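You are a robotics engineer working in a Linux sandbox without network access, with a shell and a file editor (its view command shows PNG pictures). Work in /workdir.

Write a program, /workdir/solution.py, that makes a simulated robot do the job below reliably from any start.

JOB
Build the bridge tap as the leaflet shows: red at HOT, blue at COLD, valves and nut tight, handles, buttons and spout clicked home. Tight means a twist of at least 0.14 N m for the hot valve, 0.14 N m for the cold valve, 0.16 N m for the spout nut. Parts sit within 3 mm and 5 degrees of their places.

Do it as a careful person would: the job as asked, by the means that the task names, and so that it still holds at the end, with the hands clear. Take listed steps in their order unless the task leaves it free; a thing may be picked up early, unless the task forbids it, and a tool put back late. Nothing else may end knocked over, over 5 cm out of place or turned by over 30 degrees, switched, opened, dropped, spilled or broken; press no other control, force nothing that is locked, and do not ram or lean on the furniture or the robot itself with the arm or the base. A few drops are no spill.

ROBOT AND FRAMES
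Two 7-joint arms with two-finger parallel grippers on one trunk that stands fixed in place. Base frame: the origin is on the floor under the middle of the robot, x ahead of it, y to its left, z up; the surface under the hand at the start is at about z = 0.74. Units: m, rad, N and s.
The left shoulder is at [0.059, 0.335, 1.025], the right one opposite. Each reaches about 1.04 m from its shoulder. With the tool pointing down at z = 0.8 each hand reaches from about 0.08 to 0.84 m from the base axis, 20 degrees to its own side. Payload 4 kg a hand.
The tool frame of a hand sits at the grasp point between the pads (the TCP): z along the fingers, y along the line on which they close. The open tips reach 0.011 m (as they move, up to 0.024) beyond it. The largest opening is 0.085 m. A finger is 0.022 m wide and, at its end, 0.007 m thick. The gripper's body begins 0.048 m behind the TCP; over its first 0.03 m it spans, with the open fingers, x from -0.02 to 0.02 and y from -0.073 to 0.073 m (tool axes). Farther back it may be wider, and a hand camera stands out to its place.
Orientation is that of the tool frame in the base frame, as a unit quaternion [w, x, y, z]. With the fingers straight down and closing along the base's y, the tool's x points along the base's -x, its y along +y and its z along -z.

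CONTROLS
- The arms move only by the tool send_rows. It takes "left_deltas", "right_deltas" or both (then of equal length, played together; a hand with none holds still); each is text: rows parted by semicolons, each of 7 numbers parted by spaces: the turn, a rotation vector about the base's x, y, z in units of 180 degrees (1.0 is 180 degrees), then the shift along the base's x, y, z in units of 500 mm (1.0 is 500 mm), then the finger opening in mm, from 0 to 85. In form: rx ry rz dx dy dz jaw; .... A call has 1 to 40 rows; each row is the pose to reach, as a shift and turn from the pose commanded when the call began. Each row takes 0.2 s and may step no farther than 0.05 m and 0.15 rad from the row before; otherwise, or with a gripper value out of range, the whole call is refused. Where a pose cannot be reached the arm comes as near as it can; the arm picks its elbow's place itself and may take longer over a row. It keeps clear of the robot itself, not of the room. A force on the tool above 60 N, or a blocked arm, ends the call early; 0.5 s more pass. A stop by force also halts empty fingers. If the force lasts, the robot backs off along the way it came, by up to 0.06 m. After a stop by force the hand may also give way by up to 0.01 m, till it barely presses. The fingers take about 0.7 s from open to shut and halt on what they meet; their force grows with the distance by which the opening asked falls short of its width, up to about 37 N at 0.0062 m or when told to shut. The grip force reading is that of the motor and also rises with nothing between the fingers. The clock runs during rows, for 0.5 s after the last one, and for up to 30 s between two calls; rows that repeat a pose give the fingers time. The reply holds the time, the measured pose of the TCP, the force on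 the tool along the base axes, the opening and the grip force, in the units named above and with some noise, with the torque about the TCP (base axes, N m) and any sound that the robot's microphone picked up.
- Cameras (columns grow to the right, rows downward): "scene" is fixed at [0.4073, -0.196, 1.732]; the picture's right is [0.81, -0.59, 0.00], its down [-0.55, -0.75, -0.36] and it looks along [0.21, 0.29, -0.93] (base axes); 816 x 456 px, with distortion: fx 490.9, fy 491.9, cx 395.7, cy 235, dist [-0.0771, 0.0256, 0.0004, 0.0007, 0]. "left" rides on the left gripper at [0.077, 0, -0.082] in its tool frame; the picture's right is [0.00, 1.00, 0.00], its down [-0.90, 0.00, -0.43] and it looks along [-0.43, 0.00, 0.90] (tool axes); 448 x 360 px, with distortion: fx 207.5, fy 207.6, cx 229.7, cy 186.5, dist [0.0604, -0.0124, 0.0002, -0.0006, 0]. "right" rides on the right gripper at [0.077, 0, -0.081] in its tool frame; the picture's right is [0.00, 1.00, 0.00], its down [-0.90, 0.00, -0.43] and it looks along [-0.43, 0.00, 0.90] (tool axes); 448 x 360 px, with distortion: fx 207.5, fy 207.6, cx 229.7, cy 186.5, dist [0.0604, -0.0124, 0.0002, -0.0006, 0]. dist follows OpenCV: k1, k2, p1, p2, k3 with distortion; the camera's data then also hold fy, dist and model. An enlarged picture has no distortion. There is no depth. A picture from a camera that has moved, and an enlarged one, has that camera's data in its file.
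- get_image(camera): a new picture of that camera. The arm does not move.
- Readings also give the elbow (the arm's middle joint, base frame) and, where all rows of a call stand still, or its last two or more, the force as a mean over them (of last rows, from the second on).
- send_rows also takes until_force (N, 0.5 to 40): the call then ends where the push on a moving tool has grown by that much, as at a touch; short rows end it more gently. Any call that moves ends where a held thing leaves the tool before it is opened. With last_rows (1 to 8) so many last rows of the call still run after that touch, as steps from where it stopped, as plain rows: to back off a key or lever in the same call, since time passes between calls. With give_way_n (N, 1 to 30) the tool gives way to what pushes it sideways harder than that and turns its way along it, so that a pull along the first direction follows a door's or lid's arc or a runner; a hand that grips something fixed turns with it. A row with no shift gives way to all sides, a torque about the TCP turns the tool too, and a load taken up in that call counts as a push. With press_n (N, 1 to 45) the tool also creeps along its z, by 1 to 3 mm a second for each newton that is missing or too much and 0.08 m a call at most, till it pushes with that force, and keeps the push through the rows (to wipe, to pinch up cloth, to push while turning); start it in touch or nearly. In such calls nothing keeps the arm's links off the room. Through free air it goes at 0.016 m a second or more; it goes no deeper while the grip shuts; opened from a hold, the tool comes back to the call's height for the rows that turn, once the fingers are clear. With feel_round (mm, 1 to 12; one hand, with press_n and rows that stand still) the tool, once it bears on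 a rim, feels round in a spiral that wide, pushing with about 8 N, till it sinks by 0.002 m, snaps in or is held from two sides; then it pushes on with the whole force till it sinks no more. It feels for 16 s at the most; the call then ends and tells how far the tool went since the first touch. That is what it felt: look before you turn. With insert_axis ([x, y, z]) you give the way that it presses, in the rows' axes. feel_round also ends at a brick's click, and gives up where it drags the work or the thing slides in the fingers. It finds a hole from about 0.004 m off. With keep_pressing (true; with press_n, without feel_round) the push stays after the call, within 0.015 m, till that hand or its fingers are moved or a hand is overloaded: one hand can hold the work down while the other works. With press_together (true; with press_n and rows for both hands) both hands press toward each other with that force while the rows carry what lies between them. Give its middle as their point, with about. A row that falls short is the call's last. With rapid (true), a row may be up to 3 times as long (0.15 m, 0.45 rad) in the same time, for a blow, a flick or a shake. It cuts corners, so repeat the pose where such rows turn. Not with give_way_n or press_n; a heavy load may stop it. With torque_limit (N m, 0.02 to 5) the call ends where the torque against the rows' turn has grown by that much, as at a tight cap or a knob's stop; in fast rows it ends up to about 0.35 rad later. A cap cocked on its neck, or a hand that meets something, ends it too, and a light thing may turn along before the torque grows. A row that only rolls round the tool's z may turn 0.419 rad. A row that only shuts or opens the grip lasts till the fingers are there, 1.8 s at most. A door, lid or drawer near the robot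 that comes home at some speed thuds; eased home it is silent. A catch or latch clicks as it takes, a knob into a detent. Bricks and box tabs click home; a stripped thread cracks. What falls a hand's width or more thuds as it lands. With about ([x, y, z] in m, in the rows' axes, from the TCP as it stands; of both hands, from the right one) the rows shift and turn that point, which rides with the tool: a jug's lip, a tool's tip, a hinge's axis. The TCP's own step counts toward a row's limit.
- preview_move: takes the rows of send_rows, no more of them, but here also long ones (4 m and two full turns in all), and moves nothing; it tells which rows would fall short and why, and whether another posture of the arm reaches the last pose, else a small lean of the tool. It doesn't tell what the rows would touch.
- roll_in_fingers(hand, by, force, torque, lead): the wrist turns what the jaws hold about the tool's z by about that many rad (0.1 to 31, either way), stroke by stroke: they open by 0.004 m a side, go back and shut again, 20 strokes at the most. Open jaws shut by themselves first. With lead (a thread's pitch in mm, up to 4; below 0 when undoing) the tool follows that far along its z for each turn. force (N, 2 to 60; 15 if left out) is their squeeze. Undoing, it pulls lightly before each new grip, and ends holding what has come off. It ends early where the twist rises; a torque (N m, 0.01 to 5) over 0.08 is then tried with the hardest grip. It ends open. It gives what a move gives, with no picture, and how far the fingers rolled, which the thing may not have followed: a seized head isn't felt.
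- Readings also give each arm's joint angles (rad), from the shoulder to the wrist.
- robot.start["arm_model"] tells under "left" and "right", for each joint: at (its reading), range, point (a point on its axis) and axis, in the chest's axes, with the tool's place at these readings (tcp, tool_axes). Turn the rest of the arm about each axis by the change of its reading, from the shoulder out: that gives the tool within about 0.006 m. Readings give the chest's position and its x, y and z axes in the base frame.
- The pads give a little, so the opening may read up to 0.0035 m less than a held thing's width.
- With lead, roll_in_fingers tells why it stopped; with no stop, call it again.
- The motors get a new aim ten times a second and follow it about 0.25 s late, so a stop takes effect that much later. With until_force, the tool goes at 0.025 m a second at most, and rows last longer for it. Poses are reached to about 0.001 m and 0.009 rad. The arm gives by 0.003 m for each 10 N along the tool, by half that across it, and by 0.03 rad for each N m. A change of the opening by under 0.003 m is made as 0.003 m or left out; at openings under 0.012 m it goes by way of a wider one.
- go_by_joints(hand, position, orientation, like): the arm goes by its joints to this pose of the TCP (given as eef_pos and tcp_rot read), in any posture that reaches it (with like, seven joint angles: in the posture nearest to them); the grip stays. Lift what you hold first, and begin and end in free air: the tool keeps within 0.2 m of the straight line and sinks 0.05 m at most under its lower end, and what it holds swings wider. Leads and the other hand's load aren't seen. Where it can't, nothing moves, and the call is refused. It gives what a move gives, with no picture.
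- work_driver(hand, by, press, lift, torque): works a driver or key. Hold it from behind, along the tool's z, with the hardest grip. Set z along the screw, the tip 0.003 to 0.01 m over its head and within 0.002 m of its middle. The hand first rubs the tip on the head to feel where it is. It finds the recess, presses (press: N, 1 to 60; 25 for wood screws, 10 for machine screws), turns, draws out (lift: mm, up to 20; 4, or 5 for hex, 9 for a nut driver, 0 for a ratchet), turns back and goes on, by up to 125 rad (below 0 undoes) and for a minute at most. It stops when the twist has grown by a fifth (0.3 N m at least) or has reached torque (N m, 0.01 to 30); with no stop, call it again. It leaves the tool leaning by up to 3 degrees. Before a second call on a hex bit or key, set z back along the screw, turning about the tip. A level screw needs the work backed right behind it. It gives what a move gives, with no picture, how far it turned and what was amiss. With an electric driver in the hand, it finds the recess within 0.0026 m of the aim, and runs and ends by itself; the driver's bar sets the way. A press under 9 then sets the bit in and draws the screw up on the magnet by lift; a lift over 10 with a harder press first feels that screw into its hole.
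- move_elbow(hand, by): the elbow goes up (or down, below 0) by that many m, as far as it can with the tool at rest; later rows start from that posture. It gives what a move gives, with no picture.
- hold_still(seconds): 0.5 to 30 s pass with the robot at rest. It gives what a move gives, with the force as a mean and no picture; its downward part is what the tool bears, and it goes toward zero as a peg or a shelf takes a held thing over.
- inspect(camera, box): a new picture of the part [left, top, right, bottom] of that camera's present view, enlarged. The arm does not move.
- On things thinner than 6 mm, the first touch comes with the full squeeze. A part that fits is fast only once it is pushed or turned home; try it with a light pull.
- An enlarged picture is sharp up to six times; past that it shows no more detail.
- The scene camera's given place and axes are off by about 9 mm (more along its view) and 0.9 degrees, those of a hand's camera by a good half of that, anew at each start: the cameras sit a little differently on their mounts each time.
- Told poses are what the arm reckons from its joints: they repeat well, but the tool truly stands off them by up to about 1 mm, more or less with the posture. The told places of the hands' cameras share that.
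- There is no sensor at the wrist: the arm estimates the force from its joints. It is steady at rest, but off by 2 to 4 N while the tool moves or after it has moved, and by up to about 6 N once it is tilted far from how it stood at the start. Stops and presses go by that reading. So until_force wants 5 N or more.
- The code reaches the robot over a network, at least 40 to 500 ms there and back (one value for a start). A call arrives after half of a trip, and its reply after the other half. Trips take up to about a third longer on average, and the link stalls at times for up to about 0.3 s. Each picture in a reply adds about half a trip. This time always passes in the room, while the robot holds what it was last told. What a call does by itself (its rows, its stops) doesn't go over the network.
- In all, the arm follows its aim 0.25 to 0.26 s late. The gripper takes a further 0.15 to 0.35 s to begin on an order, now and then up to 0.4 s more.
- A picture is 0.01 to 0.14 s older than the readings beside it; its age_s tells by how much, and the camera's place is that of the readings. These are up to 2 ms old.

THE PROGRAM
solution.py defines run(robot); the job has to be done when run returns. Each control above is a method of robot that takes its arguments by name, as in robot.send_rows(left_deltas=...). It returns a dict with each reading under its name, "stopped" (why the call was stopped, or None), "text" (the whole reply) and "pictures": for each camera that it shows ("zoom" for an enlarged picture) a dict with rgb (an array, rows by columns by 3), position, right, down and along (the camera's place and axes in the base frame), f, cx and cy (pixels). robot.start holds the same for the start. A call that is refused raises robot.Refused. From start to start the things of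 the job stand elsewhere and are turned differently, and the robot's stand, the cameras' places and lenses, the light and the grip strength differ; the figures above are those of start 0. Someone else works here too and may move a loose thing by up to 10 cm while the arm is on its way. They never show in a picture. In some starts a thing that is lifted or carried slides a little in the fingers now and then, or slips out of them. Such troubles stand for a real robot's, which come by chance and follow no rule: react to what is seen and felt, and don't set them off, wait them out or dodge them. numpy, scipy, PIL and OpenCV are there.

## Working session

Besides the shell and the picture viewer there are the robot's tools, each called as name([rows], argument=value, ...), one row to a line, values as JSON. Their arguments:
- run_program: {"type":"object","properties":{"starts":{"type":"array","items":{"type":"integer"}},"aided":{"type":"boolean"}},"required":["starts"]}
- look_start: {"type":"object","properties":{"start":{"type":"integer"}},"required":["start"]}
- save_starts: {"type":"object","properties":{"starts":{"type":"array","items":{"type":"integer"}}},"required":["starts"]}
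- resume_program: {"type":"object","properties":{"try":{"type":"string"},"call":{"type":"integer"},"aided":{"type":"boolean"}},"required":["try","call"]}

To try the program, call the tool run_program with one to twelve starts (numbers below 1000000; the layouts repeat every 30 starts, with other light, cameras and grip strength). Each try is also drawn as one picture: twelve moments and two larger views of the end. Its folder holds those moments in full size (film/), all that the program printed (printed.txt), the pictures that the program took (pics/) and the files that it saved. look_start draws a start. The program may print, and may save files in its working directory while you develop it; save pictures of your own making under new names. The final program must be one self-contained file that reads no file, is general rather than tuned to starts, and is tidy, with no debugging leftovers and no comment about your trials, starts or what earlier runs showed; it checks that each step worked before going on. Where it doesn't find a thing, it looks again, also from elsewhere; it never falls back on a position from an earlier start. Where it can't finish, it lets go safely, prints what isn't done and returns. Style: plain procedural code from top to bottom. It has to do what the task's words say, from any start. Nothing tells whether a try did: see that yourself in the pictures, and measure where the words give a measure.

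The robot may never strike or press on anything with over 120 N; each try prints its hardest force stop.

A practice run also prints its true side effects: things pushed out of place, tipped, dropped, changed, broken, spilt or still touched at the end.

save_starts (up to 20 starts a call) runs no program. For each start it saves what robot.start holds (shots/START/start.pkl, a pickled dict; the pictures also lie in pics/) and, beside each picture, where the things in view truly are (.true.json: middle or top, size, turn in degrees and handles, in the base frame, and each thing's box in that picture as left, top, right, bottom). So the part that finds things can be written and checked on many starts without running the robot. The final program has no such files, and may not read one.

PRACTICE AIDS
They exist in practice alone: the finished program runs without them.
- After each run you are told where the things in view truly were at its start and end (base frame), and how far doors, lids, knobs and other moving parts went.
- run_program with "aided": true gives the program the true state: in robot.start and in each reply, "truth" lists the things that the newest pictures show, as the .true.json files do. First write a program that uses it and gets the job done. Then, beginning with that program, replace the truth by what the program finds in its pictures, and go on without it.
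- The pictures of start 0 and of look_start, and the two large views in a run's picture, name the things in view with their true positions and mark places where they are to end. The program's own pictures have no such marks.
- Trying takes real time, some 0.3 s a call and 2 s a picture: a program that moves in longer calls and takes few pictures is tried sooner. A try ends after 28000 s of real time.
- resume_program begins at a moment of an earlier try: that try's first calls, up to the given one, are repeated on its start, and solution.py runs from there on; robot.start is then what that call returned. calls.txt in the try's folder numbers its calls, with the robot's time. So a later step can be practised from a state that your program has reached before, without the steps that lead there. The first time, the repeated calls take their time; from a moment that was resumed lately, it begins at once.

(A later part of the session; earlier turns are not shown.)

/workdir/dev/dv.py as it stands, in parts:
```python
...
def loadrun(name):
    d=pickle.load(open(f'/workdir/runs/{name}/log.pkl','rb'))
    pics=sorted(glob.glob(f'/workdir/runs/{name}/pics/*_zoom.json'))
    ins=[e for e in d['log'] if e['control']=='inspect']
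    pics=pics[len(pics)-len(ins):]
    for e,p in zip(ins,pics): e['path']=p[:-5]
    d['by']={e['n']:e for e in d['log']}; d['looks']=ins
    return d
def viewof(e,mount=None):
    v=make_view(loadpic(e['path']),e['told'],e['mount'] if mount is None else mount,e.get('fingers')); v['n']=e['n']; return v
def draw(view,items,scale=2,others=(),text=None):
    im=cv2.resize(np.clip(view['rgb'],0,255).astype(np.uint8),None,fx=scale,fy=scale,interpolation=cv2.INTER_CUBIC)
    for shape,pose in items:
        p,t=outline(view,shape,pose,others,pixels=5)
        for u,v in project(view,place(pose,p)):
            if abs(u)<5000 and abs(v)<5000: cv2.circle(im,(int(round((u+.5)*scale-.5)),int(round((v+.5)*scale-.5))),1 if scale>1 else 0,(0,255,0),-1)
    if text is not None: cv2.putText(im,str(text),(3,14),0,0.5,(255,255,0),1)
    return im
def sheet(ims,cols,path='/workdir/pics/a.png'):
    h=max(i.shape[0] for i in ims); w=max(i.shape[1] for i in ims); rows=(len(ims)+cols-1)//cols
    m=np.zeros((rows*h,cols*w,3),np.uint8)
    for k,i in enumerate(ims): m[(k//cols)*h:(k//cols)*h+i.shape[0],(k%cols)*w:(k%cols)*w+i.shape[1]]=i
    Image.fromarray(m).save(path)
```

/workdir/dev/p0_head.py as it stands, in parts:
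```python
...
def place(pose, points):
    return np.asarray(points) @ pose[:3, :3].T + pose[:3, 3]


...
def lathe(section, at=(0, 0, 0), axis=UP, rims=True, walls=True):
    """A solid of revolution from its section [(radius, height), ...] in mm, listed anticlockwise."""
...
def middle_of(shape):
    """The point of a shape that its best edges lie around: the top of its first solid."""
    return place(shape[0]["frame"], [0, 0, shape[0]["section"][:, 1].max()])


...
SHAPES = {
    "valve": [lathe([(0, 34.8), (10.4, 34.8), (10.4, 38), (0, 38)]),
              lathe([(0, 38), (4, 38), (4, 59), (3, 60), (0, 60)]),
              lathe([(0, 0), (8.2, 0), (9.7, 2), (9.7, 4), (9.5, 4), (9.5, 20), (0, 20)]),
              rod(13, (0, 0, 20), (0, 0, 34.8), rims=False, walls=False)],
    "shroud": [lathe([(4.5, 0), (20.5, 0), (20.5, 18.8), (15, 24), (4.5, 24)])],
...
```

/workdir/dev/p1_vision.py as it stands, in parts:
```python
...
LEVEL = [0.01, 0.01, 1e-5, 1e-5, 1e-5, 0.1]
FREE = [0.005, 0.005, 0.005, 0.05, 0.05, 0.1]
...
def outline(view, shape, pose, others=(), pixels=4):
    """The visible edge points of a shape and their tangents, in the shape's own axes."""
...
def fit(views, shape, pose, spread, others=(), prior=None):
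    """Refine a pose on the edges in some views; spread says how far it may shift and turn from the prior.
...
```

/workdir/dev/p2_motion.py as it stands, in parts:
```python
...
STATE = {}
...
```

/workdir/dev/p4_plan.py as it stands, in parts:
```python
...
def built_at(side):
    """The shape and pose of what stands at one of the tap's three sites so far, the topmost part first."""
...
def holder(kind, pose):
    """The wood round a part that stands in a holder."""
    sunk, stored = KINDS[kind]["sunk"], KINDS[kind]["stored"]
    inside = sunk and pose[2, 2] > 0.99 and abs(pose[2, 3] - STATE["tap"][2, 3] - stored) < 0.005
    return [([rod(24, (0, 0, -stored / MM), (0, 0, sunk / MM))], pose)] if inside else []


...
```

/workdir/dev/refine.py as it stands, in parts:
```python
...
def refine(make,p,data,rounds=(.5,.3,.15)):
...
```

```bash
cd /workdir; cat dev/refine.py dev/refine3.py; cat dev/t9.py | head -60; grep -c . runs/017_start8/printed.txt; head -150 runs/017_start8/printed.txt | cut -c1-200
```

```text
exec(open('/workdir/dev/dv.py').read())
def handle(p):
    sp=[(0,0),(p['r0'],0),(p['r1'],p['l1']),(p['r2'],18),(0,18)]
    return [lathe([(p['ri'],p['hb']),(12,p['hb']),(12,26),(p['rc'],26),(p['ri'],p['hc'])]),lathe([(4.3,0),(p['rh'],0),(p['rh'],p['hb']),(4.3,p['hb'])])]+[lathe(sp,(p['L']*x,p['L']*y,p['z']),(-x,-y,0)) for x,y in ((1,0),(0,1),(-1,0),(0,-1))]
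def nut(p): return [lathe([(p['rb'],0),(p['ro'],0),(p['ro'],16),(p['rc'],16),(p['ri'],p['hc']),(p['ri'],p['hl']),(p['rb'],p['hl'])])]
def ring(p): return [lathe([(p['rc'],0),(21,0),(21,8),(p['rc'],8),(p['ri'],8-p['c']),(p['ri'],p['c'])])]
def shroud(p): return [lathe([(0,0),(20.5,0),(20.5,p['h']),(p['rt'],24),(p['ri'],24),(p['ri'],p['hl']),(0,p['hl'])])]
def button(p): return [lathe([(0,0),(p['rp'],0),(p['rp'],p['hp']),(11,p['hp']),(11,p['h']),(p['rt'],16),(0,16)])]
def valve(p): return [lathe([(0,p['h1']),(p['rd'],p['h1']),(p['rd'],p['h2']),(0,p['h2'])]),lathe([(0,p['h2']),(4,p['h2']),(4,p['h3']),(p['rt'],60),(0,60)]),lathe([(0,0),(p['rf'],0),(p['rf'],20),(0,20)]),rod(13,(0,0,20),(0,0,p['h1']),rims=False,walls=False)]
P=dict(handle=dict(r0=3.3,r1=5.2,l1=4,r2=4,ri=5.1,hb=18,rc=6.5,hc=25,rh=11.5,L=29,z=11.7),
 nut=dict(rb=16,ro=20.3,rc=11.2,ri=9.1,hc=14.8,hl=12),ring=dict(rc=16.6,ri=15.4,c=1),shroud=dict(h=18.5,rt=15,ri=4.7,hl=22),
 button=dict(rp=4.8,hp=6,h=14,rt=9),valve=dict(h1=35,h2=38,rd=10.4,h3=59,rt=3,rf=8.7))
def smooth(v,shape,pose,others):
    pts,t=outline(v,shape,pose,others,pixels=2); uv,al,ac=image_normals(v,pose,pts,t); s=in_picture(v,uv)
    off,f=nearest_edges(v,uv[s],al[s],ac[s],3)
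    return (f*(np.exp(-.5*(off/.8)**2)+np.exp(-.5*(off/2)**2))/2).mean()
def refine(make,p,data,rounds=(.5,.3,.15)):
    for step in rounds:
        shape=make(p)
        for it in data:
            it[4],it[1],_=fit(it[0],shape,it[1],it[2],it[3])
        print(step,{k:round(v,2) for k,v in p.items()},np.round([it[4] for it in data],2),flush=True)
        for k in p:
            def sc(x):
                s=make({**p,k:x}); return np.mean([smooth(it[0],s,it[1],it[3]) for it in data])
            xs=p[k]+step*np.array([0,-1,1,-2,2]); ss=np.array([sc(x) for x in xs]); ss[0]+=.0005
            p[k]=xs[ss.argmax()]
    print({k:round(v,2) for k,v in p.items()})
if __name__=='__main__':
  runs=[loadrun(n) for n in ('013_start3','013_start4')]
  for kind in sys.argv[1:]:
    make=globals()[kind]; p=P[kind]; data=[]
    for d in runs:
        for e in d['looks']:
            if e.get('kind')==kind and e['what'] in ('close','held'):
                v=viewof(e); pose=e['found']; others=d['state']['holders'] if e['what']=='close' else []
                if kind=='handle': pose=best_of(v,make(p),[pose@frame(axes=turn(a*UP)) for a in np.arange(-.15,.151,.025)],.002,level=False)[1]
                data.append([v,pose,[.002]*3+[.005 if e['what']=='close' else .05]*2+[.1],others,0])
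    print(kind); refine(make,p,data,(.5,.4,.3,.15,.1))
    sheet([draw(it[0],[(make(p),it[1])],2,others=it[3]) for it in data[:4]],2,'/workdir/pics/r_%s.png'%kind)
__name__='x'
exec(open('/workdir/dev/refine.py').read())
def valve(p): return [SHAPES['valve'][0],SHAPES['valve'][1],lathe([(0,0),(p['r0'],0),(p['r1'],p['h0']),(p['r1'],p['h1']),(0,p['h1'])]),rod(p['r2'],(0,0,p['h1']),(0,0,p['h2']),rims=False),rod(13,(0,0,p['h2']),(0,0,34.8),rims=False,walls=False)]
data=[]
for name,ns in (('018_start13',(164,166,170)),('018_start14',(220,222)),('018_start11',(96,98,100))):
    d=loadrun(name)
    for n in ns:
        e=d['by'][n]; data.append([viewof(e),e['fits'][0][3],FREE,[],0])
p=dict(r0=8.2,r1=9.7,h0=2,h1=4,r2=9.5,h2=20)
refine(valve,p,data,(.4,.3,.15,.1))
ims=[draw(it[0],[(valve(p),it[1])],1) for it in data[:4]]
d=loadrun('018_start13')
for n in (250,252,255,444):
    e=d['by'][n]; ims.append(draw(viewof(e),[(SHAPES['shroud'],e['fits'][0][3])],1))
sheet(ims,4)
exec(open('/workdir/dev/dv.py').read())
d=loadrun('018_start13')
pts=place(frame((0.595,0.27,0.751)),SKINS['shroud'])
for n in (259,260,263,264):
    e=d['by'][n]; aim=e['aims']['left']
    rows=np.array([[float(x) for x in r.split()] for r in e['arguments']['left_deltas'].split(';')])
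    poses=[frame(aim[:3,3]+r[3:6]*0.5,turn(r[:3]*np.pi)@aim[:3,:3]) for r in rows]
    b=hand_boxes(0.05)
    print(n,len(rows),'took',e['reply']['clock']-d['by'][n-1]['reply']['clock'] if 'clock' in d['by'][n-1]['reply'] else '', e['reply']['left_joint angles'], d['by'][n-1]['reply'].get('left_joint angles'))
    print('  low',[int((lowest(p,b)-0.751)*1e3) for p in poses]); print('  gap',[int(gap(p,b,pts)*1e3) for p in poses]); print('  lean',[round(float(np.arcsin(p[2,0])),1) for p in poses]); print('  twist',[round(twist('left',p),1) for p in poses]) if 0 else 0
185
  find_tap     #9 18s site   q 0.63 [664.6  -4.8 760. ] tilt 0>-0 yaw -0.5 | [0.665, 0.0, 0.792] 0.751 y-90.0 t0
  identify     #36 58s ring   q 0.91 [755.3 271.4 751.1] tilt 0>-0 yaw -0.0 | [0.755, 0.27, 0.755] 0.751 y-90.0 t0
  identify     #37 58s valve  q 0.76 [595.1 181.3 753.1] tilt 0>0 yaw -0.0 | [0.595, 0.18, 0.783] 0.753 y-90.0 t0
  identify     #38 58s button q 0.91 [715.3 181.3 767.1] tilt 0>0 yaw 0.0 | [0.715, 0.18, 0.775] 0.767 y-90.0 t0
  identify     #39 58s shroud q 0.94 [594.9 271.4 751.1] tilt 0>0 yaw -0.0 | [0.595, 0.27, 0.763] 0.751 y-90.0 t0
  identify     #40 58s shroud q 0.92 [675.2 271.5 751.1] tilt 0>0 yaw 0.0 | [0.675, 0.27, 0.763] 0.751 y-90.0 t0
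  identify     #41 58s valve  q 0.92 [660.2 181.3 753.1] tilt 0>0 yaw -0.0 | [0.66, 0.18, 0.783] 0.753 y-90.0 t0
  identify     #42 58s button q 0.95 [765.5 181.3 767.1] tilt 0>0 yaw 0.0 | [0.765, 0.18, 0.775] 0.767 y-90.0 t0
  identify     #49 67s nut    q 0.86 [ 570.1 -184.8  751.1] tilt 0>-0 yaw -0.0 | [0.57, -0.185, 0.759] 0.751 y-90.0 t0
  identify     #50 67s spout  q 0.80 [ 820.7 -130.6  751.2] tilt 2>95 yaw 0.0 | [0.82, -0.074, 0.828] 0.748 y180.0 t2
  identify     #51 67s handle q 0.78 [ 594.8 -279.5  751.1] tilt 0>-0 yaw -0.0 | [0.595, -0.28, 0.764] 0.751 y-90.0 t0
  identify     #52 67s handle q 0.77 [ 694.5 -279.8  751.1] tilt 0>-0 yaw -0.0 | [0.695, -0.28, 0.764] 0.751 y-70.0 t0
  find_turn    #54 71s handle q 0.78 [ 694.7 -280.9  751.1] tilt 0>-0 yaw 20.8 | [0.695, -0.28, 0.764] 0.751 y-70.0 t0
  find_turn    #56 73s handle q 0.80 [ 595.2 -280.8  751.1] tilt 0>-0 yaw -0.1 | [0.595, -0.28, 0.764] 0.751 y-90.0 t0
  find_turn    #58 76s spout  q 0.81 [ 822.9 -129.8  751.2] tilt 2>95 yaw 89.8 | [0.82, -0.074, 0.828] 0.748 y180.0 t2
PART 0 valve red #58 76s
  plan ('left', 'lean 0.00 cam 0.00 tilt 0.00 twist -0.01') cpu 0.2
  close_look   #61 82s valve  q 0.76 [660.3 180.3 753.1] tilt 0>0 yaw 0.0 | [0.66, 0.18, 0.783] 0.753 y-90.0 t0
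  sight_held   #66 89s valve  q 0.80 [626.4  97.4 838.3] tilt 0>0 yaw -15.0 | [0.626, 0.097, 0.868] 0.838 y-105.0 t0
  sight_site   #67 89s column q 0.62 [664.9  75.6 751.1] tilt 0>-0 yaw 0.1 
  sight_held   #69 91s valve  q 0.81 [664.8  75.6 821.1] tilt 1>-0 yaw -14.9 | [0.664, 0.075, 0.851] 0.821 y-105.0 t1
  press 8 foot ['49.5'] #71 95s left [0.6649, 0.0757, 0.8487] F [-2.6, 0.9, 6.6] w 0.0258
  sight_placed #76 100s valve  q 0.88 [664.9  75.8 800.1] tilt 0>-0 yaw 0.1 | [0.665, 0.075, 0.83] 0.8 y-104.0 t0
   ! #97 177s ['screw_home', 'screw_home'] {'stopped': 'stopped in row 3 (left hand): the torque grew by the amount asked'}
   ! #98 188s ['screw_home', 'screw_home'] {'stopped': 'the twist at the wrist rose to the torque asked for', 'fingers rolled': 0.0}
  screwed True #99 189s took 89 strokes 7
  sight_placed #101 193s valve  q 0.91 [664.8  76.  793.1] tilt 0>-0 yaw 0.1 | [0.665, 0.075, 0.823] 0.793 y-104.0 t0
PART 1 valve blue #101 193s
  plan ('left', 'lean 0.12 cam 0.12 tilt 0.12 twist 0.02') cpu 0.3
  close_look   #103 195s valve  q 0.73 [595.  180.8 753.1] tilt 0>0 yaw -0.0 | [0.595, 0.18, 0.783] 0.753 y-90.0 t0
  sight_held   #108 202s valve  q 0.85 [626.7 -51.9 838.1] tilt 1>0 yaw -14.8 | [0.626, -0.052, 0.868] 0.838 y-105.0 t1
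  sight_site   #109 202s column q 0.48 [664.7 -74.  751.1] tilt 0>0 yaw 0.1 
  sight_held   #111 204s valve  q 0.87 [665.  -74.1 821. ] tilt 0>0 yaw -14.8 | [0.664, -0.075, 0.851] 0.821 y-105.0 t1
  press 8 foot ['49.1'] #114 209s left [0.6648, -0.0742, 0.8495] F [-3.6, 1.0, 6.9] w 0.0258
  sight_placed #120 220s valve  q 0.94 [665.3 -75.1 802. ] tilt 0>-0 yaw 0.1 | [0.665, -0.075, 0.83] 0.8 y-104.0 t0
   ! #141 295s ['screw_home', 'screw_home'] {'stopped': 'stopped in row 3 (right hand): the torque grew by the amount asked'}
   ! #142 306s ['screw_home', 'screw_home'] {'stopped': 'the twist at the wrist rose to the torque asked for', 'fingers rolled': 0.017}
  screwed True #143 307s took 88 strokes 7
  sight_placed #145 311s valve  q 0.84 [665.2 -75.8 793.1] tilt 0>-0 yaw 0.1 | [0.665, -0.075, 0.823] 0.793 y-105.0 t0
PART 2 shroud blue #145 311s
  plan ('left', 'lean 0.12 cam 0.12 tilt 0.12 twist 0.12') cpu 0.3
  close_look   #148 317s shroud q 0.93 [594.6 270.7 751.1] tilt 0>0 yaw -0.0 | [0.595, 0.27, 0.763] 0.751 y-90.0 t0
  sight_held   #153 325s shroud q 0.90 [625.8 -52.9 878.4] tilt 0>-0 yaw -30.0 | [0.625, -0.054, 0.89] 0.878 y-120.0 t0
  sight_site   #154 325s site   q 0.84 [665.4 -73.8 751.1] tilt 0>-0 yaw 0.1 | [0.665, 0.0, 0.792] 0.751 y-90.0 t0
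  sight_held   #156 326s shroud q 0.91 [665.1 -74.2 860.9] tilt 0>-0 yaw -30.0 | [0.665, -0.075, 0.873] 0.861 y-120.0 t0
  press 8 foot ['62.1'] #159 334s left [0.6646, -0.0732, 0.8415] F [-1.5, 1.3, 7.7] w 0.0407
  sight_placed #165 344s shroud q 0.94 [665.5 -75.6 813.1] tilt 0>-0 yaw 0.1 | [0.666, -0.075, 0.825] 0.813 y-120.0 t0
PART 3 shroud red #165 344s
  plan ('left', 'lean 0.00 cam 0.00 tilt 0.00 twist 0.10') cpu 0.2
  close_look   #168 349s shroud q 0.92 [674.7 270.8 751.1] tilt 0>0 yaw 0.0 | [0.675, 0.27, 0.763] 0.751 y-90.0 t0
  sight_held   #173 356s shroud q 0.91 [626.6  96.4 878.8] tilt 0>-0 yaw -29.8 | [0.626, 0.095, 0.89] 0.878 y-120.0 t0
  sight_site   #174 356s site   q 0.80 [665.3  75.9 751.1] tilt 0>0 yaw 0.1 | [0.665, 0.0, 0.792] 0.751 y-90.0 t0
  sight_held   #176 358s shroud q 0.95 [665.2  76.2 861.1] tilt 0>-0 yaw -29.8 | [0.665, 0.075, 0.873] 0.861 y-120.0 t0
  press 8 foot ['62.3'] #178 364s left [0.6657, 0.0756, 0.8408] F [-3.8, 1.8, 6.5] w 0.0407
  sight_placed #183 369s shroud q 0.92 [665.7  75.6 813.1] tilt 0>-0 yaw 0.1 | [0.666, 0.075, 0.825] 0.813 y-120.0 t0
PART 4 ring None #183 369s
  plan ('left', 'lean 0.00 cam 0.00 tilt 0.00 twist 0.09') cpu 0.2
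  close_look   #185 371s ring   q 0.90 [754.6 270.8 751.1] tilt 0>-0 yaw -0.0 | [0.755, 0.27, 0.755] 0.751 y-90.0 t0
  sight_held   #191 380s ring   q 0.85 [627.1  23.5 858.5] tilt 1>0 yaw -29.9 | [0.627, 0.023, 0.863] 0.859 y-120.0 t0
  sight_site   #192 380s boss   q 0.53 [665.2   0.9 751.1] tilt 0>-0 yaw 0.1 | [0.665, 0.0, 0.792] 0.751 y-90.0 t0
  sight_held   #194 382s ring   q 0.87 [665.    0.8 842.4] tilt 0>-0 yaw -30.0 | [0.665, 0.0, 0.846] 0.842 y-120.0 t0
  press 8 foot ['65.8'] #196 386s left [0.6659, 0.0008, 0.8414] F [-2.6, 1.5, 7.1] w 0.0422
  sight_placed #201 391s ring   q 0.88 [665.5   0.7 817.1] tilt 0>0 yaw 0.1 | [0.665, 0.0, 0.821] 0.817 y-120.0 t0
PART 5 nut None #201 391s
  plan ('right', 'lean 0.00 cam 0.00 tilt 0.00 twist -0.02') cpu 0.3
  close_look   #204 397s nut    q 0.04 [ 551.3 -176.7  751.1] tilt 0>-0 yaw -0.0 | [0.556, -0.239, 0.759] 0.751 y-90.0 t0
  LOST #204 397s nut [ 0.57  -0.185  0.759] ['bring'] [0.0851, 0.0551]
  LOCATE #208 403s nut [ 0.57  -0.185  0.759] none cpu 1 [('0.38', 111)]
  located      #208 403s nut    q 0.38 [ 521.1 -161.9  765.4] tilt 112>-0 yaw 180.0 | [0.556, -0.239, 0.759] 0.751 y-90.0 t0
  CHANGES #212 412s [[0.736, 0.251], [0.657, 0.223], [0.662, 0.072], [0.582, 0.223], [0.662, -0.009], [0.443, 0.517], [0.664, -0.088], [0.421, 0.512], [0.549, -0.226]]
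  LOCATE #216 421s nut [ 0.549 -0.226  0.761] found cpu 3 [('0.71', 2), ('0.70', 2), ('0.69', 1), ('0.69', 2), ('0.69', 1), ('0.69', 1), ('0.68', 1), ('0.68', 2)]
  located      #216 421s nut    q 0.71 [ 556.5 -240.5  752.2] tilt 2>89 yaw 80.1 | [0.556, -0.239, 0.759] 0.751 y-90.0 t0
  plan ('right', 'lean 0.00 cam 0.00 tilt 0.04 twist -1.41') cpu 0.3
  close_look   #218 426s nut    q 0.91 [ 556.4 -240.2  751. ] tilt 0>0 yaw 80.1 | [0.556, -0.239, 0.759] 0.751 y-90.0 t0
  sight_held   #223 434s nut    q 0.91 [626.5 -22.  859. ] tilt 0>0 yaw 179.9 | [0.627, -0.021, 0.867] 0.859 y10.0 t0
  sight_site   #224 434s site   q 0.74 [665.3  -0.9 751.1] tilt 0>0 yaw 0.1 | [0.665, 0.0, 0.792] 0.751 y-90.0 t0
  sight_held   #226 436s nut    q 0.91 [665.5  -1.3 841.9] tilt 0>0 yaw 179.9 | [0.666, 0.0, 0.85] 0.842 y10.0 t0
  press 8 foot ['79.7'] #228 439s right [0.6648, -0.0012, 0.8581] F [0.8, -1.7, 7.2] w 0.0403
  sight_placed #233 444s nut    q 0.82 [665.1  -1.  830.6] tilt 0>-0 yaw 0.1 | [0.665, 0.0, 0.839] 0.831 y11.0 t0
   ! #248 500s ['screw_home', 'screw_home'] {'stopped': 'stopped in row 8 (right hand): the torque grew by the amount asked'}
   ! #249 512s ['screw_home', 'screw_home'] {'stopped': 'the twist at the wrist rose to the torque asked for', 'fingers rolled': 0.0}
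  screwed True #250 514s took 70 strokes 5
  sight_placed #252 515s nut    q 0.83 [664.9  -0.7 825.1] tilt 0>-0 yaw 0.1 | [0.665, 0.0, 0.833] 0.825 y11.0 t0
PART 6 handle blue #252 515s
  plan ('right', 'lean 0.00 cam 0.00 tilt 0.00 twist 0.28') cpu 0.2
  close_look   #254 518s handle q 0.78 [ 694.5 -280.8  751.1] tilt 0>-0 yaw 19.4 | [0.695, -0.28, 0.764] 0.751 y-70.0 t0
  sight_held   #259 525s handle q 0.82 [620.4 -76.1 878.1] tilt 0>0 yaw 0.7 | [0.621, -0.076, 0.891] 0.878 y-89.0 t0
  sight_site   #260 525s site   q 0.67 [665.2 -75.1 751.1] tilt 0>0 yaw 0.1 | [0.665, 0.0, 0.792] 0.751 y-90.0 t0
  sight_held   #262 527s handle q 0.82 [665.7 -75.1 861.1] tilt 0>0 yaw 0.1 | [0.666, -0.075, 0.874] 0.861 y-90.0 t0
  press 8 foot ['88.9'] #266 534s right [0.6655, -0.0753, 0.8814] F [-0.8, -3.4, 7.3] w 0.0239
  sight_placed #271 539s handle q 0.76 [665.3 -75.7 840.6] tilt 0>0 yaw -0.1 | [0.665, -0.075, 0.853] 0.84 y-90.0 t0
  press 15 foot [] #274 544s right [0.6657, -0.0752, 0.8899] F [-0.8, -2.7, 14.6] w 0.0
   ! #275 546s ['press', 'press'] {'heard': 'snap'}
  press 25 foot [] #275 546s right [0.6654, -0.0753, 0.8888] F [-6.0, -5.4, 24.3] w 0.0
  sight_placed #279 549s handle q 0.76 [665.  -75.9 839.1] tilt 0>-0 yaw 0.2 | [0.665, -0.075, 0.852] 0.839 y-90.0 t0
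PART 7 handle red #279 549s
  plan ('right', 'lean 0.12 cam 0.12 tilt 0.12 twist 0.42') cpu 0.3
  close_look   #281 552s handle q 0.82 [ 594.9 -281.1  751.1] tilt 0>-0 yaw -0.2 | [0.595, -0.28, 0.764] 0.751 y-90.0 t0
  sight_held   #286 560s handle q 0.82 [625.7  51.6 877.6] tilt 1>-0 yaw 0.1 | [0.626, 0.052, 0.891] 0.877 y-90.0 t1
  sight_site   #287 560s site   q 0.77 [665.7  73.8 751.1] tilt 0>-0 yaw 0.1 | [0.665, 0.0, 0.792] 0.751 y-90.0 t0
  sight_held   #289 562s handle q 0.87 [665.5  74.2 860.9] tilt 0>-0 yaw 0.2 | [0.666, 0.075, 0.874] 0.86 y-90.0 t0
  press 8 foot ['88.7'] #293 569s right [0.6641, 0.0743, 0.8819] F [-3.2, -1.9, 7.0] w 0.0239
  sight_placed #299 578s handle q 0.63 [665.5  75.5 840.6] tilt 0>0 yaw -0.1 | [0.665, 0.075, 0.853] 0.84 y-89.0 t0
  press 15 foot [] #302 583s left [0.666, 0.0754, 0.889] F [-5.5, 3.0, 15.3] w 0.0
  press 25 foot [] #303 585s left [0.6661, 0.0755, 0.8889] F [-8.9, 4.5, 25.5] w 0.0
   ! #304 587s ['press', 'press'] {'heard': 'snap'}
  press 35 foot [] #304 587s left [0.6659, 0.0758, 0.8881] F [-12.5, 5.7, 35.5] w 0.0
  sight_placed #308 590s handle q 0.72 [665.   75.8 837.7] tilt 0>-0 yaw -0.1 | [0.665, 0.075, 0.852] 0.839 y-89.0 t0
PART 8 button blue #308 590s
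  plan ('left', 'lean 0.12 cam 0.12 tilt 0.12 twist 0.49') cpu 0.3
  close_look   #310 593s button q 0.96 [715.1 180.6 767.1] tilt 0>0 yaw -0.0 | [0.715, 0.18, 0.775] 0.767 y-90.0 t0
  sight_held   #315 600s button q 0.81 [625.8 -51.4 888.4] tilt 1>-0 yaw -44.8 | [0.626, -0.053, 0.898] 0.89 y-135.0 t0
  sight_site   #316 600s site   q 0.52 [665.7 -74.4 751.1] tilt 0>-0 yaw -0.1 | [0.665, 0.0, 0.792] 0.751 y-90.0 t0
  sight_held   #318 602s button q 0.86 [665.9 -74.5 873.5] tilt 0>0 yaw -44.8 | [0.666, -0.076, 0.883] 0.874 y-135.0 t1
  press 8 foot ['107.5'] #320 606s left [0.6651, -0.0737, 0.8921] F [-3.0, 0.5, 7.9] w 0.0217
  sight_placed #326 616s button q 0.94 [665.5 -75.7 860.6] tilt 0>0 yaw 0.1 | [0.666, -0.075, 0.868] 0.86 y-135.0 t0
  press 15 foot [] #329 620s right [0.6658, -0.0762, 0.9] F [-2.5, -3.0, 15.7] w 0.0
   ! #330 622s ['press', 'press'] {'heard': 'snap'}
  press 25 foot [] #330 622s right [0.6657, -0.0761, 0.8988] F [-5.3, -3.7, 23.8] w 0.0
  sight_placed #334 625s button q 0.91 [665.1 -76.  859.1] tilt 0>0 yaw 0.1 | [0.665, -0.075, 0.867] 0.859 y-135.0 t0
PART 9 button red #334 625s
  plan ('left', 'lean 0.06 cam 0.06 tilt 0.06 twist -0.05') cpu 0.2
  close_look   #337 632s button q 0.92 [765.4 180.7 767.1] tilt 0>0 yaw 0.0 | [0.765, 0.18, 0.775] 0.767 y-90.0 t0
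  sight_held   #342 638s button q 0.77 [624.8  97.2 888.1] tilt 1>-0 yaw -14.8 | [0.625, 0.096, 0.897] 0.889 y-105.0 t0
  sight_site   #343 638s site   q 0.57 [665.4  75.6 751.1] tilt 0>-0 yaw -0.1 | [0.666, 0.0, 0.792] 0.751 y-90.0 t0
  sight_held   #345 640s button q 0.79 [665.4  75.9 872.8] tilt 1>-0 yaw -14.8 | [0.666, 0.074, 0.882] 0.874 y-105.0 t0
  press 8 foot ['110.2'] #347 643s left [0.6653, 0.0758, 0.8946] F [-2.0, -0.9, 8.0] w 0.0217
   ! #348 644s ['let_go', 'unload'] {'heard': 'snap'}
  sight_placed #352 649s button q 0.93 [665.7  75.9 858.1] tilt 1>0 yaw 0.1 | [0.666, 0.075, 0.867] 0.859 y-105.0 t0
  sight_placed #357 655s button q 0.82 [665.6  75.6 859.1] tilt 0>-0 yaw 0.1 | [0.666, 0.075, 0.867] 0.859 y-105.0 t0
PART 10 spout None #357 655s
  plan ('right', 'lean 0.80 cam 0.72 tilt 0.79 twist -0.01') cpu 0.3
  close_look   #360 661s spout  q 0.80 [ 821.4 -131.4  751.2] tilt 2>95 yaw 87.1 | [0.821, -0.074, 0.828] 0.748 y180.0 t2
  sight_held   #365 670s spout  q 0.32 [632.2 -44.4 865.7] tilt 1>-0 yaw 167.9 | [0.578, -0.045, 0.945] 0.867 y-87.0 t1
  sight_held   #368 673s spout  q 0.39 [633.  -45.4 865.3] tilt 0>0 yaw 170.7 | [0.579, -0.045, 0.945] 0.867 y-87.0 t1
  sight_held   #371 676s spout  q 0.34 [632.6 -45.4 865.5] tilt 0>-0 yaw 169.1 | [0.579, -0.045, 0.945] 0.867 y-87.0 t1
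  press 6 foot ['0.6'] #376 691s right [0.8109, -0.1311, 0.8146] F [0.2, 0.2, 4.2] w 0.0179
  LOST #379 694s spout [ 0.824 -0.075  0.826] ['put_down'] [0.0851, 0.0327]
  find_tap     #385 697s site   q 0.79 [666.   -0.3 751.1] tilt 0>-0 yaw -0.2 | [0.666, 0.0, 0.792] 0.751 y-90.0 t0
  LOCATE #389 712s spout [ 0.824 -0.075  0.826] found cpu 6 [('0.78', 1), ('0.35', 85), ('0.31', 91), ('0.30', 85), ('0.28', 93), ('0.28', 86), ('0.28', 96), ('0.27', 91)]
  located      #389 712s spout  q 0.78 [ 816.8 -126.8  750.5] tilt 2>-32 yaw 89.1 | [0.821, -0.074, 0.828] 0.748 y180.0 t2
  plan ('right', 'lean 0.80 cam 0.72 tilt 0.78 twist -0.02') cpu 0.3
  close_look   #391 716s spout  q 0.42 [ 819.9 -130.2  750.5] tilt 2>-33 yaw 94.8 | [0.821, -0.074, 0.828] 0.748 y180.0 t2
  LOST #391 716s spout [ 0.82  -0.074  0.828] ['bring'] [0.0851, 0.0334]
  LOCATE #395 726s spout [ 0.82  -0.074  0.828] none cpu 5 [('0.33', 92), ('0.32', 92), ('0.31', 77), ('0.28', 87), ('0.27', 90), ('0.25', 91), ('0.25', 87), ('0.25', 93)]
  located      #395 726s spout  q 0.33 [ 893.9 -222.4  757.2] tilt 93>61 yaw 151.2 | [0.821, -0.074, 0.828] 0.748 y180.0 t2
  CHANGES #399 734s [[0.736, 0.251], [0.756, 0.17], [0.854, -0.051], [0.657, 0.222], [0.703, 0.17], [0.669, 0.071], [0.583, 0.223], [0.667, -0.01], [0.67, -0.091], [0.418, 0.528], [0.679, -0.296], [0.
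  LOCATE #403 744s spout [ 0.854 -0.051  0.761] none cpu 6 [('0.38', 91), ('0.36', 77), ('0.35', 76), ('0.33', 89), ('0.29', 93), ('0.28', 92), ('0.27', 92), ('0.27', 90)]
  located      #403 744s spout  q 0.38 [ 795.2 -128.2  782.8] tilt 92>-5 yaw 84.4 | [0.821, -0.074, 0.828] 0.748 y180.0 t2
  LOCATE #407 759s spout [ 0.67  -0.091  0.761] none cpu 10 [('0.29', 95), ('0.29', 2), ('0.29', 91), ('0.28', 90), ('0.27', 2), ('0.27', 94), ('0.27', 97), ('0.26', 92)]
```

```bash
cd /workdir; cat > dev/reg.py <<'EOF'
exec(open('/workdir/dev/dv.py').read())
import collections
R=collections.defaultdict(list)
for name in sys.argv[1:]:
    d=loadrun(name); STATE.update(d['state'])
    for e in d['looks']:
        if not e.get('fits'): continue
        v=None
        for tag,kind,q,pose in e['fits']:
            tag=tag.rstrip('0123456789')
            if tag not in ('close_look','sight_held','sight_placed','identify','sight_site','find_turn') or q<0.45: continue
            v=v or viewof(e); STATE['tap']=e['tap']; STATE['parts']=e['parts']
            part=next((p for p in e['parts'] if not p['fitted']),None)
            if tag=='sight_site':
                shape=built_at(part['side'])[0]; others=[(SHAPES[part['kind']],v['fingers'][0]@part['held'])]; kind='for '+part['kind']
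            else:
                shape=SHAPES[kind][:2] if tag=='identify' else SHAPES[kind]
                others=[built_at(part['side'])] if tag=='sight_placed' else [] if tag=='sight_held' else holder(kind,pose)
            q2,p2,m=fit([v],shape,pose,FREE if tag=='sight_held' or pose[2,2]<.9999 else LEVEL,others)
            n=len(outline(v,shape,pose,others)[0])
            R[tag,kind].append((q,q2,np.linalg.norm(place(p2,middle_of(shape))-place(pose,middle_of(shape)))*1e3,n))
for k in sorted(R):
    a=np.array(R[k]); print('%-14s %-12s n=%2d old q %.2f (min %.2f) new %.2f (min %.2f) moved max %.2f pts min %d'%(*k,len(a),a[:,0].mean(),a[:,0].min(),a[:,1].mean(),a[:,1].min(),a[:,2].max(),a[:,3].min()))
EOF
python3 dev/reg.py 017_start8 017_start9 017_start10 018_start13 018_start14
```

```text
close_look     button       n= 6 old q 0.96 (min 0.92) new 0.96 (min 0.93) moved max 0.01 pts min 145
close_look     handle       n= 6 old q 0.77 (min 0.65) new 0.72 (min 0.65) moved max 0.04 pts min 401
close_look     nut          n= 3 old q 0.88 (min 0.82) new 0.89 (min 0.83) moved max 0.00 pts min 327
close_look     ring         n= 3 old q 0.91 (min 0.90) new 0.91 (min 0.90) moved max 0.00 pts min 411
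close_look     shroud       n=20 old q 0.83 (min 0.74) new 0.86 (min 0.78) moved max 1.82 pts min 234
close_look     spout        n= 4 old q 0.81 (min 0.74) new 0.80 (min 0.79) moved max 1.67 pts min 366
close_look     valve        n=11 old q 0.76 (min 0.71) new 0.75 (min 0.62) moved max 0.26 pts min 135
find_turn      handle       n=10 old q 0.78 (min 0.75) new 0.71 (min 0.68) moved max 0.02 pts min 437
find_turn      spout        n= 6 old q 0.74 (min 0.62) new 0.78 (min 0.74) moved max 2.60 pts min 117
identify       button       n=11 old q 0.89 (min 0.46) new 0.89 (min 0.45) moved max 0.04 pts min 128
identify       handle       n=10 old q 0.80 (min 0.71) new 0.81 (min 0.73) moved max 0.04 pts min 251
identify       nut          n= 5 old q 0.86 (min 0.82) new 0.87 (min 0.83) moved max 0.01 pts min 298
identify       ring         n= 5 old q 0.90 (min 0.86) new 0.90 (min 0.86) moved max 0.00 pts min 360
identify       shroud       n=10 old q 0.94 (min 0.92) new 0.94 (min 0.92) moved max 0.01 pts min 276
identify       spout        n= 6 old q 0.83 (min 0.76) new 0.84 (min 0.80) moved max 0.47 pts min 135
identify       valve        n=11 old q 0.81 (min 0.49) new 0.84 (min 0.68) moved max 2.76 pts min 137
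sight_held     button       n=12 old q 0.83 (min 0.77) new 0.83 (min 0.77) moved max 0.32 pts min 159
sight_held     handle       n=12 old q 0.82 (min 0.77) new 0.80 (min 0.74) moved max 0.12 pts min 413
sight_held     nut          n= 6 old q 0.91 (min 0.90) new 0.92 (min 0.90) moved max 0.02 pts min 372
sight_held     ring         n= 6 old q 0.86 (min 0.82) new 0.86 (min 0.82) moved max 0.02 pts min 503
sight_held     shroud       n=14 old q 0.92 (min 0.90) new 0.92 (min 0.90) moved max 0.04 pts min 314
sight_held     spout        n= 6 old q 0.82 (min 0.76) new 0.82 (min 0.73) moved max 1.76 pts min 213
sight_held     valve        n=18 old q 0.82 (min 0.78) new 0.70 (min 0.66) moved max 0.22 pts min 248
sight_placed   button       n=12 old q 0.89 (min 0.82) new 0.88 (min 0.80) moved max 0.13 pts min 192
sight_placed   handle       n=12 old q 0.75 (min 0.63) new 0.71 (min 0.60) moved max 0.04 pts min 412
sight_placed   nut          n= 6 old q 0.78 (min 0.69) new 0.76 (min 0.69) moved max 0.01 pts min 313
sight_placed   ring         n= 3 old q 0.86 (min 0.83) new 0.86 (min 0.83) moved max 0.00 pts min 295
sight_placed   shroud       n= 7 old q 0.90 (min 0.81) new 0.90 (min 0.80) moved max 0.01 pts min 235
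sight_placed   spout        n= 4 old q 0.80 (min 0.75) new 0.76 (min 0.68) moved max 0.41 pts min 92
sight_placed   valve        n=16 old q 0.87 (min 0.65) new 0.88 (min 0.66) moved max 0.13 pts min 120
sight_site     for button   n= 6 old q 0.56 (min 0.52) new 0.56 (min 0.50) moved max 0.04 pts min 427
sight_site     for handle   n= 6 old q 0.71 (min 0.65) new 0.74 (min 0.68) moved max 0.05 pts min 233
sight_site     for nut      n= 3 old q 0.67 (min 0.60) new 0.67 (min 0.61) moved max 0.01 pts min 444
sight_site     for ring     n= 3 old q 0.67 (min 0.53) new 0.67 (min 0.53) moved max 0.01 pts min 309
sight_site     for shroud   n= 7 old q 0.83 (min 0.69) new 0.83 (min 0.74) moved max 0.07 pts min 215
sight_site     for spout    n= 3 old q 0.67 (min 0.66) new 0.67 (min 0.67) moved max 0.02 pts min 292
sight_site     for valve    n= 9 old q 0.60 (min 0.46) new 0.60 (min 0.47) moved max 0.05 pts min 57
```

```bash
cd /workdir; sed -i 's/it\[4\],it\[1\],_=fit(it\[0\],shape/it[4],it[1],_=fit([it[0]],shape/' dev/refine.py; python3 dev/refine3.py
```

```text
0.4 {'r0': 8.2, 'r1': 9.7, 'h0': 2, 'h1': 4, 'r2': 9.5, 'h2': 20} [0.54 0.57 0.67 0.65 0.63 0.83 0.86 0.82]
0.3 {'r0': np.float64(8.2), 'r1': np.float64(9.7), 'h0': np.float64(2.0), 'h1': np.float64(4.8), 'r2': np.float64(10.3), 'h2': np.float64(20.0)} [0.57 0.79 0.77 0.9  0.82 0.8  0.9  0.89]
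0.15 {'r0': np.float64(7.9), 'r1': np.float64(9.7), 'h0': np.float64(2.0), 'h1': np.float64(5.4), 'r2': np.float64(10.0), 'h2': np.float64(19.4)} [0.64 0.75 0.79 0.88 0.86 0.86 0.92 0.89]
0.1 {'r0': np.float64(7.75), 'r1': np.float64(9.7), 'h0': np.float64(2.15), 'h1': np.float64(5.4), 'r2': np.float64(10.0), 'h2': np.float64(19.4)} [0.65 0.76 0.78 0.87 0.85 0.9  0.94 0.89]
{'r0': np.float64(7.75), 'r1': np.float64(9.7), 'h0': np.float64(2.15), 'h1': np.float64(5.4), 'r2': np.float64(10.0), 'h2': np.float64(19.4)}
```

View /workdir/pics/a.png

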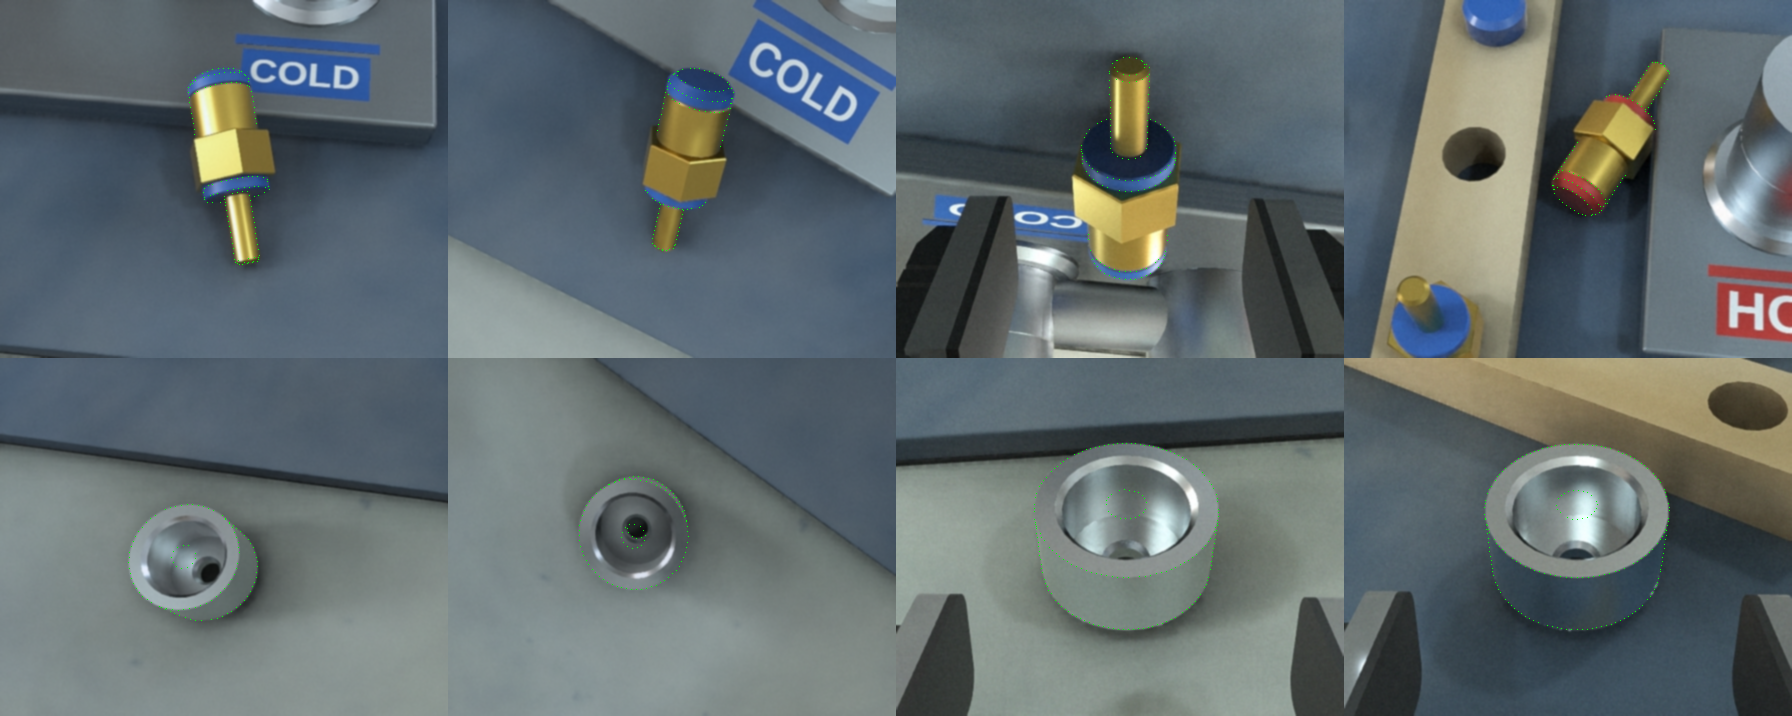

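```bash
cd /workdir; cat > dev/refine4.py <<'EOF'
__name__='x'
exec(open('/workdir/dev/refine.py').read())
def shroud(p): return [lathe([(p['rc'],0),(20.5,0),(20.5,18.8),(15,24),(4.5,24),(4.5,p['h3']),(p['r3'],p['h2']),(p['ri'],p['h2']),(p['ri'],p['hc'])])]
data=[]
d=loadrun('018_start13')
for n in (250,252,255,444):
    e=d['by'][n]; data.append([viewof(e),e['fits'][0][3],FREE,[],0])
for n in (148,168,153):
    e=loadrun('017_start8')['by'][n]; data.append([viewof(e),e['fits'][0][3],FREE,[],0])
p=dict(rc=16,ri=14.2,hc=1.6,h2=16,r3=6.5,h3=18)
refine(shroud,p,data,(.6,.5,.4,.3,.15,.1))
ims=[draw(it[0],[(shroud(p),it[1])],1) for it in data[:4]]
def handle(p):
    sp=[(0,0),(p['r0'],0),(p['r1'],p['l1']),(p['r2'],p['l2']),(0,p['l2'])]
    return [SHAPES['handle'][0],lathe([(4.3,0),(p['rh'],0),(p['rh'],18.2),(4.3,18.2)])]+[lathe(sp,(p['L']*x,p['L']*y,p['z']),(-x,-y,0)) for x,y in ((1,0),(0,1),(-1,0),(0,-1))]
data=[]
for name in ('017_start8','017_start9'):
    for e in loadrun(name)['looks']:
        for tag,kind,q,pose in e.get('fits',[]):
            if kind=='handle' and tag in('close_look','sight_held','find_turn'): data.append([viewof(e),pose,FREE if tag=='sight_held' else LEVEL,[],0])
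data=data[::2]
p=dict(r0=3.4,r1=5.4,l1=4,r2=3.9,l2=18,rh=12,L=29,z=11.7)
refine(handle,p,data,(.4,.3,.15,.1))
ims+=[draw(it[0],[(handle(p),it[1])],1) for it in data[:4]]
sheet(ims,4)
EOF
python3 dev/refine4.py | sed 's/np.float64//g'
```

```text
0.6 {'rc': 16, 'ri': 14.2, 'hc': 1.6, 'h2': 16, 'r3': 6.5, 'h3': 18} [0.76 0.8  0.67 0.69 0.94 0.9  0.87]
0.5 {'rc': (16.0), 'ri': (14.2), 'hc': (1.6), 'h2': (17.2), 'r3': (5.9), 'h3': (17.4)} [0.81 0.86 0.7  0.71 0.94 0.91 0.89]
0.4 {'rc': (16.0), 'ri': (14.2), 'hc': (1.6), 'h2': (18.2), 'r3': (5.4), 'h3': (17.4)} [0.85 0.81 0.74 0.74 0.93 0.9  0.88]
0.3 {'rc': (16.0), 'ri': (14.2), 'hc': (1.2), 'h2': (18.6), 'r3': (5.8), 'h3': (17.4)} [0.86 0.86 0.85 0.82 0.93 0.91 0.88]
0.15 {'rc': (16.0), 'ri': (14.2), 'hc': (1.2), 'h2': (18.6), 'r3': (5.8), 'h3': (17.1)} [0.87 0.86 0.86 0.82 0.93 0.91 0.88]
0.1 {'rc': (16.0), 'ri': (14.35), 'hc': (1.35), 'h2': (18.9), 'r3': (5.8), 'h3': (17.1)} [0.87 0.91 0.85 0.84 0.93 0.91 0.89]
{'rc': (16.0), 'ri': (14.45), 'hc': (1.45), 'h2': (18.9), 'r3': (5.8), 'h3': (17.1)}
0.4 {'r0': 3.4, 'r1': 5.4, 'l1': 4, 'r2': 3.9, 'l2': 18, 'rh': 12, 'L': 29, 'z': 11.7} [0.71 0.7  0.77 0.81 0.73 0.78 0.75 0.86]
0.3 {'r0': (3.4), 'r1': (5.4), 'l1': (4.0), 'r2': (3.5), 'l2': (18.8), 'rh': (12.0), 'L': (29.0), 'z': (11.7)} [0.73 0.71 0.79 0.83 0.76 0.79 0.76 0.87]
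0.15 {'r0': (3.4), 'r1': (5.4), 'l1': (4.0), 'r2': (3.5), 'l2': (18.5), 'rh': (12.0), 'L': (29.0), 'z': (11.7)} [0.73 0.72 0.79 0.83 0.76 0.79 0.76 0.86]
0.1 {'r0': (3.4), 'r1': (5.4), 'l1': (4.0), 'r2': (3.5), 'l2': (18.5), 'rh': (12.0), 'L': (29.0), 'z': (11.7)} [0.73 0.74 0.79 0.83 0.76 0.79 0.76 0.86]
{'r0': (3.5), 'r1': (5.4), 'l1': (4.0), 'r2': (3.5), 'l2': (18.5), 'rh': (12.0), 'L': (29.0), 'z': (11.6)}
```

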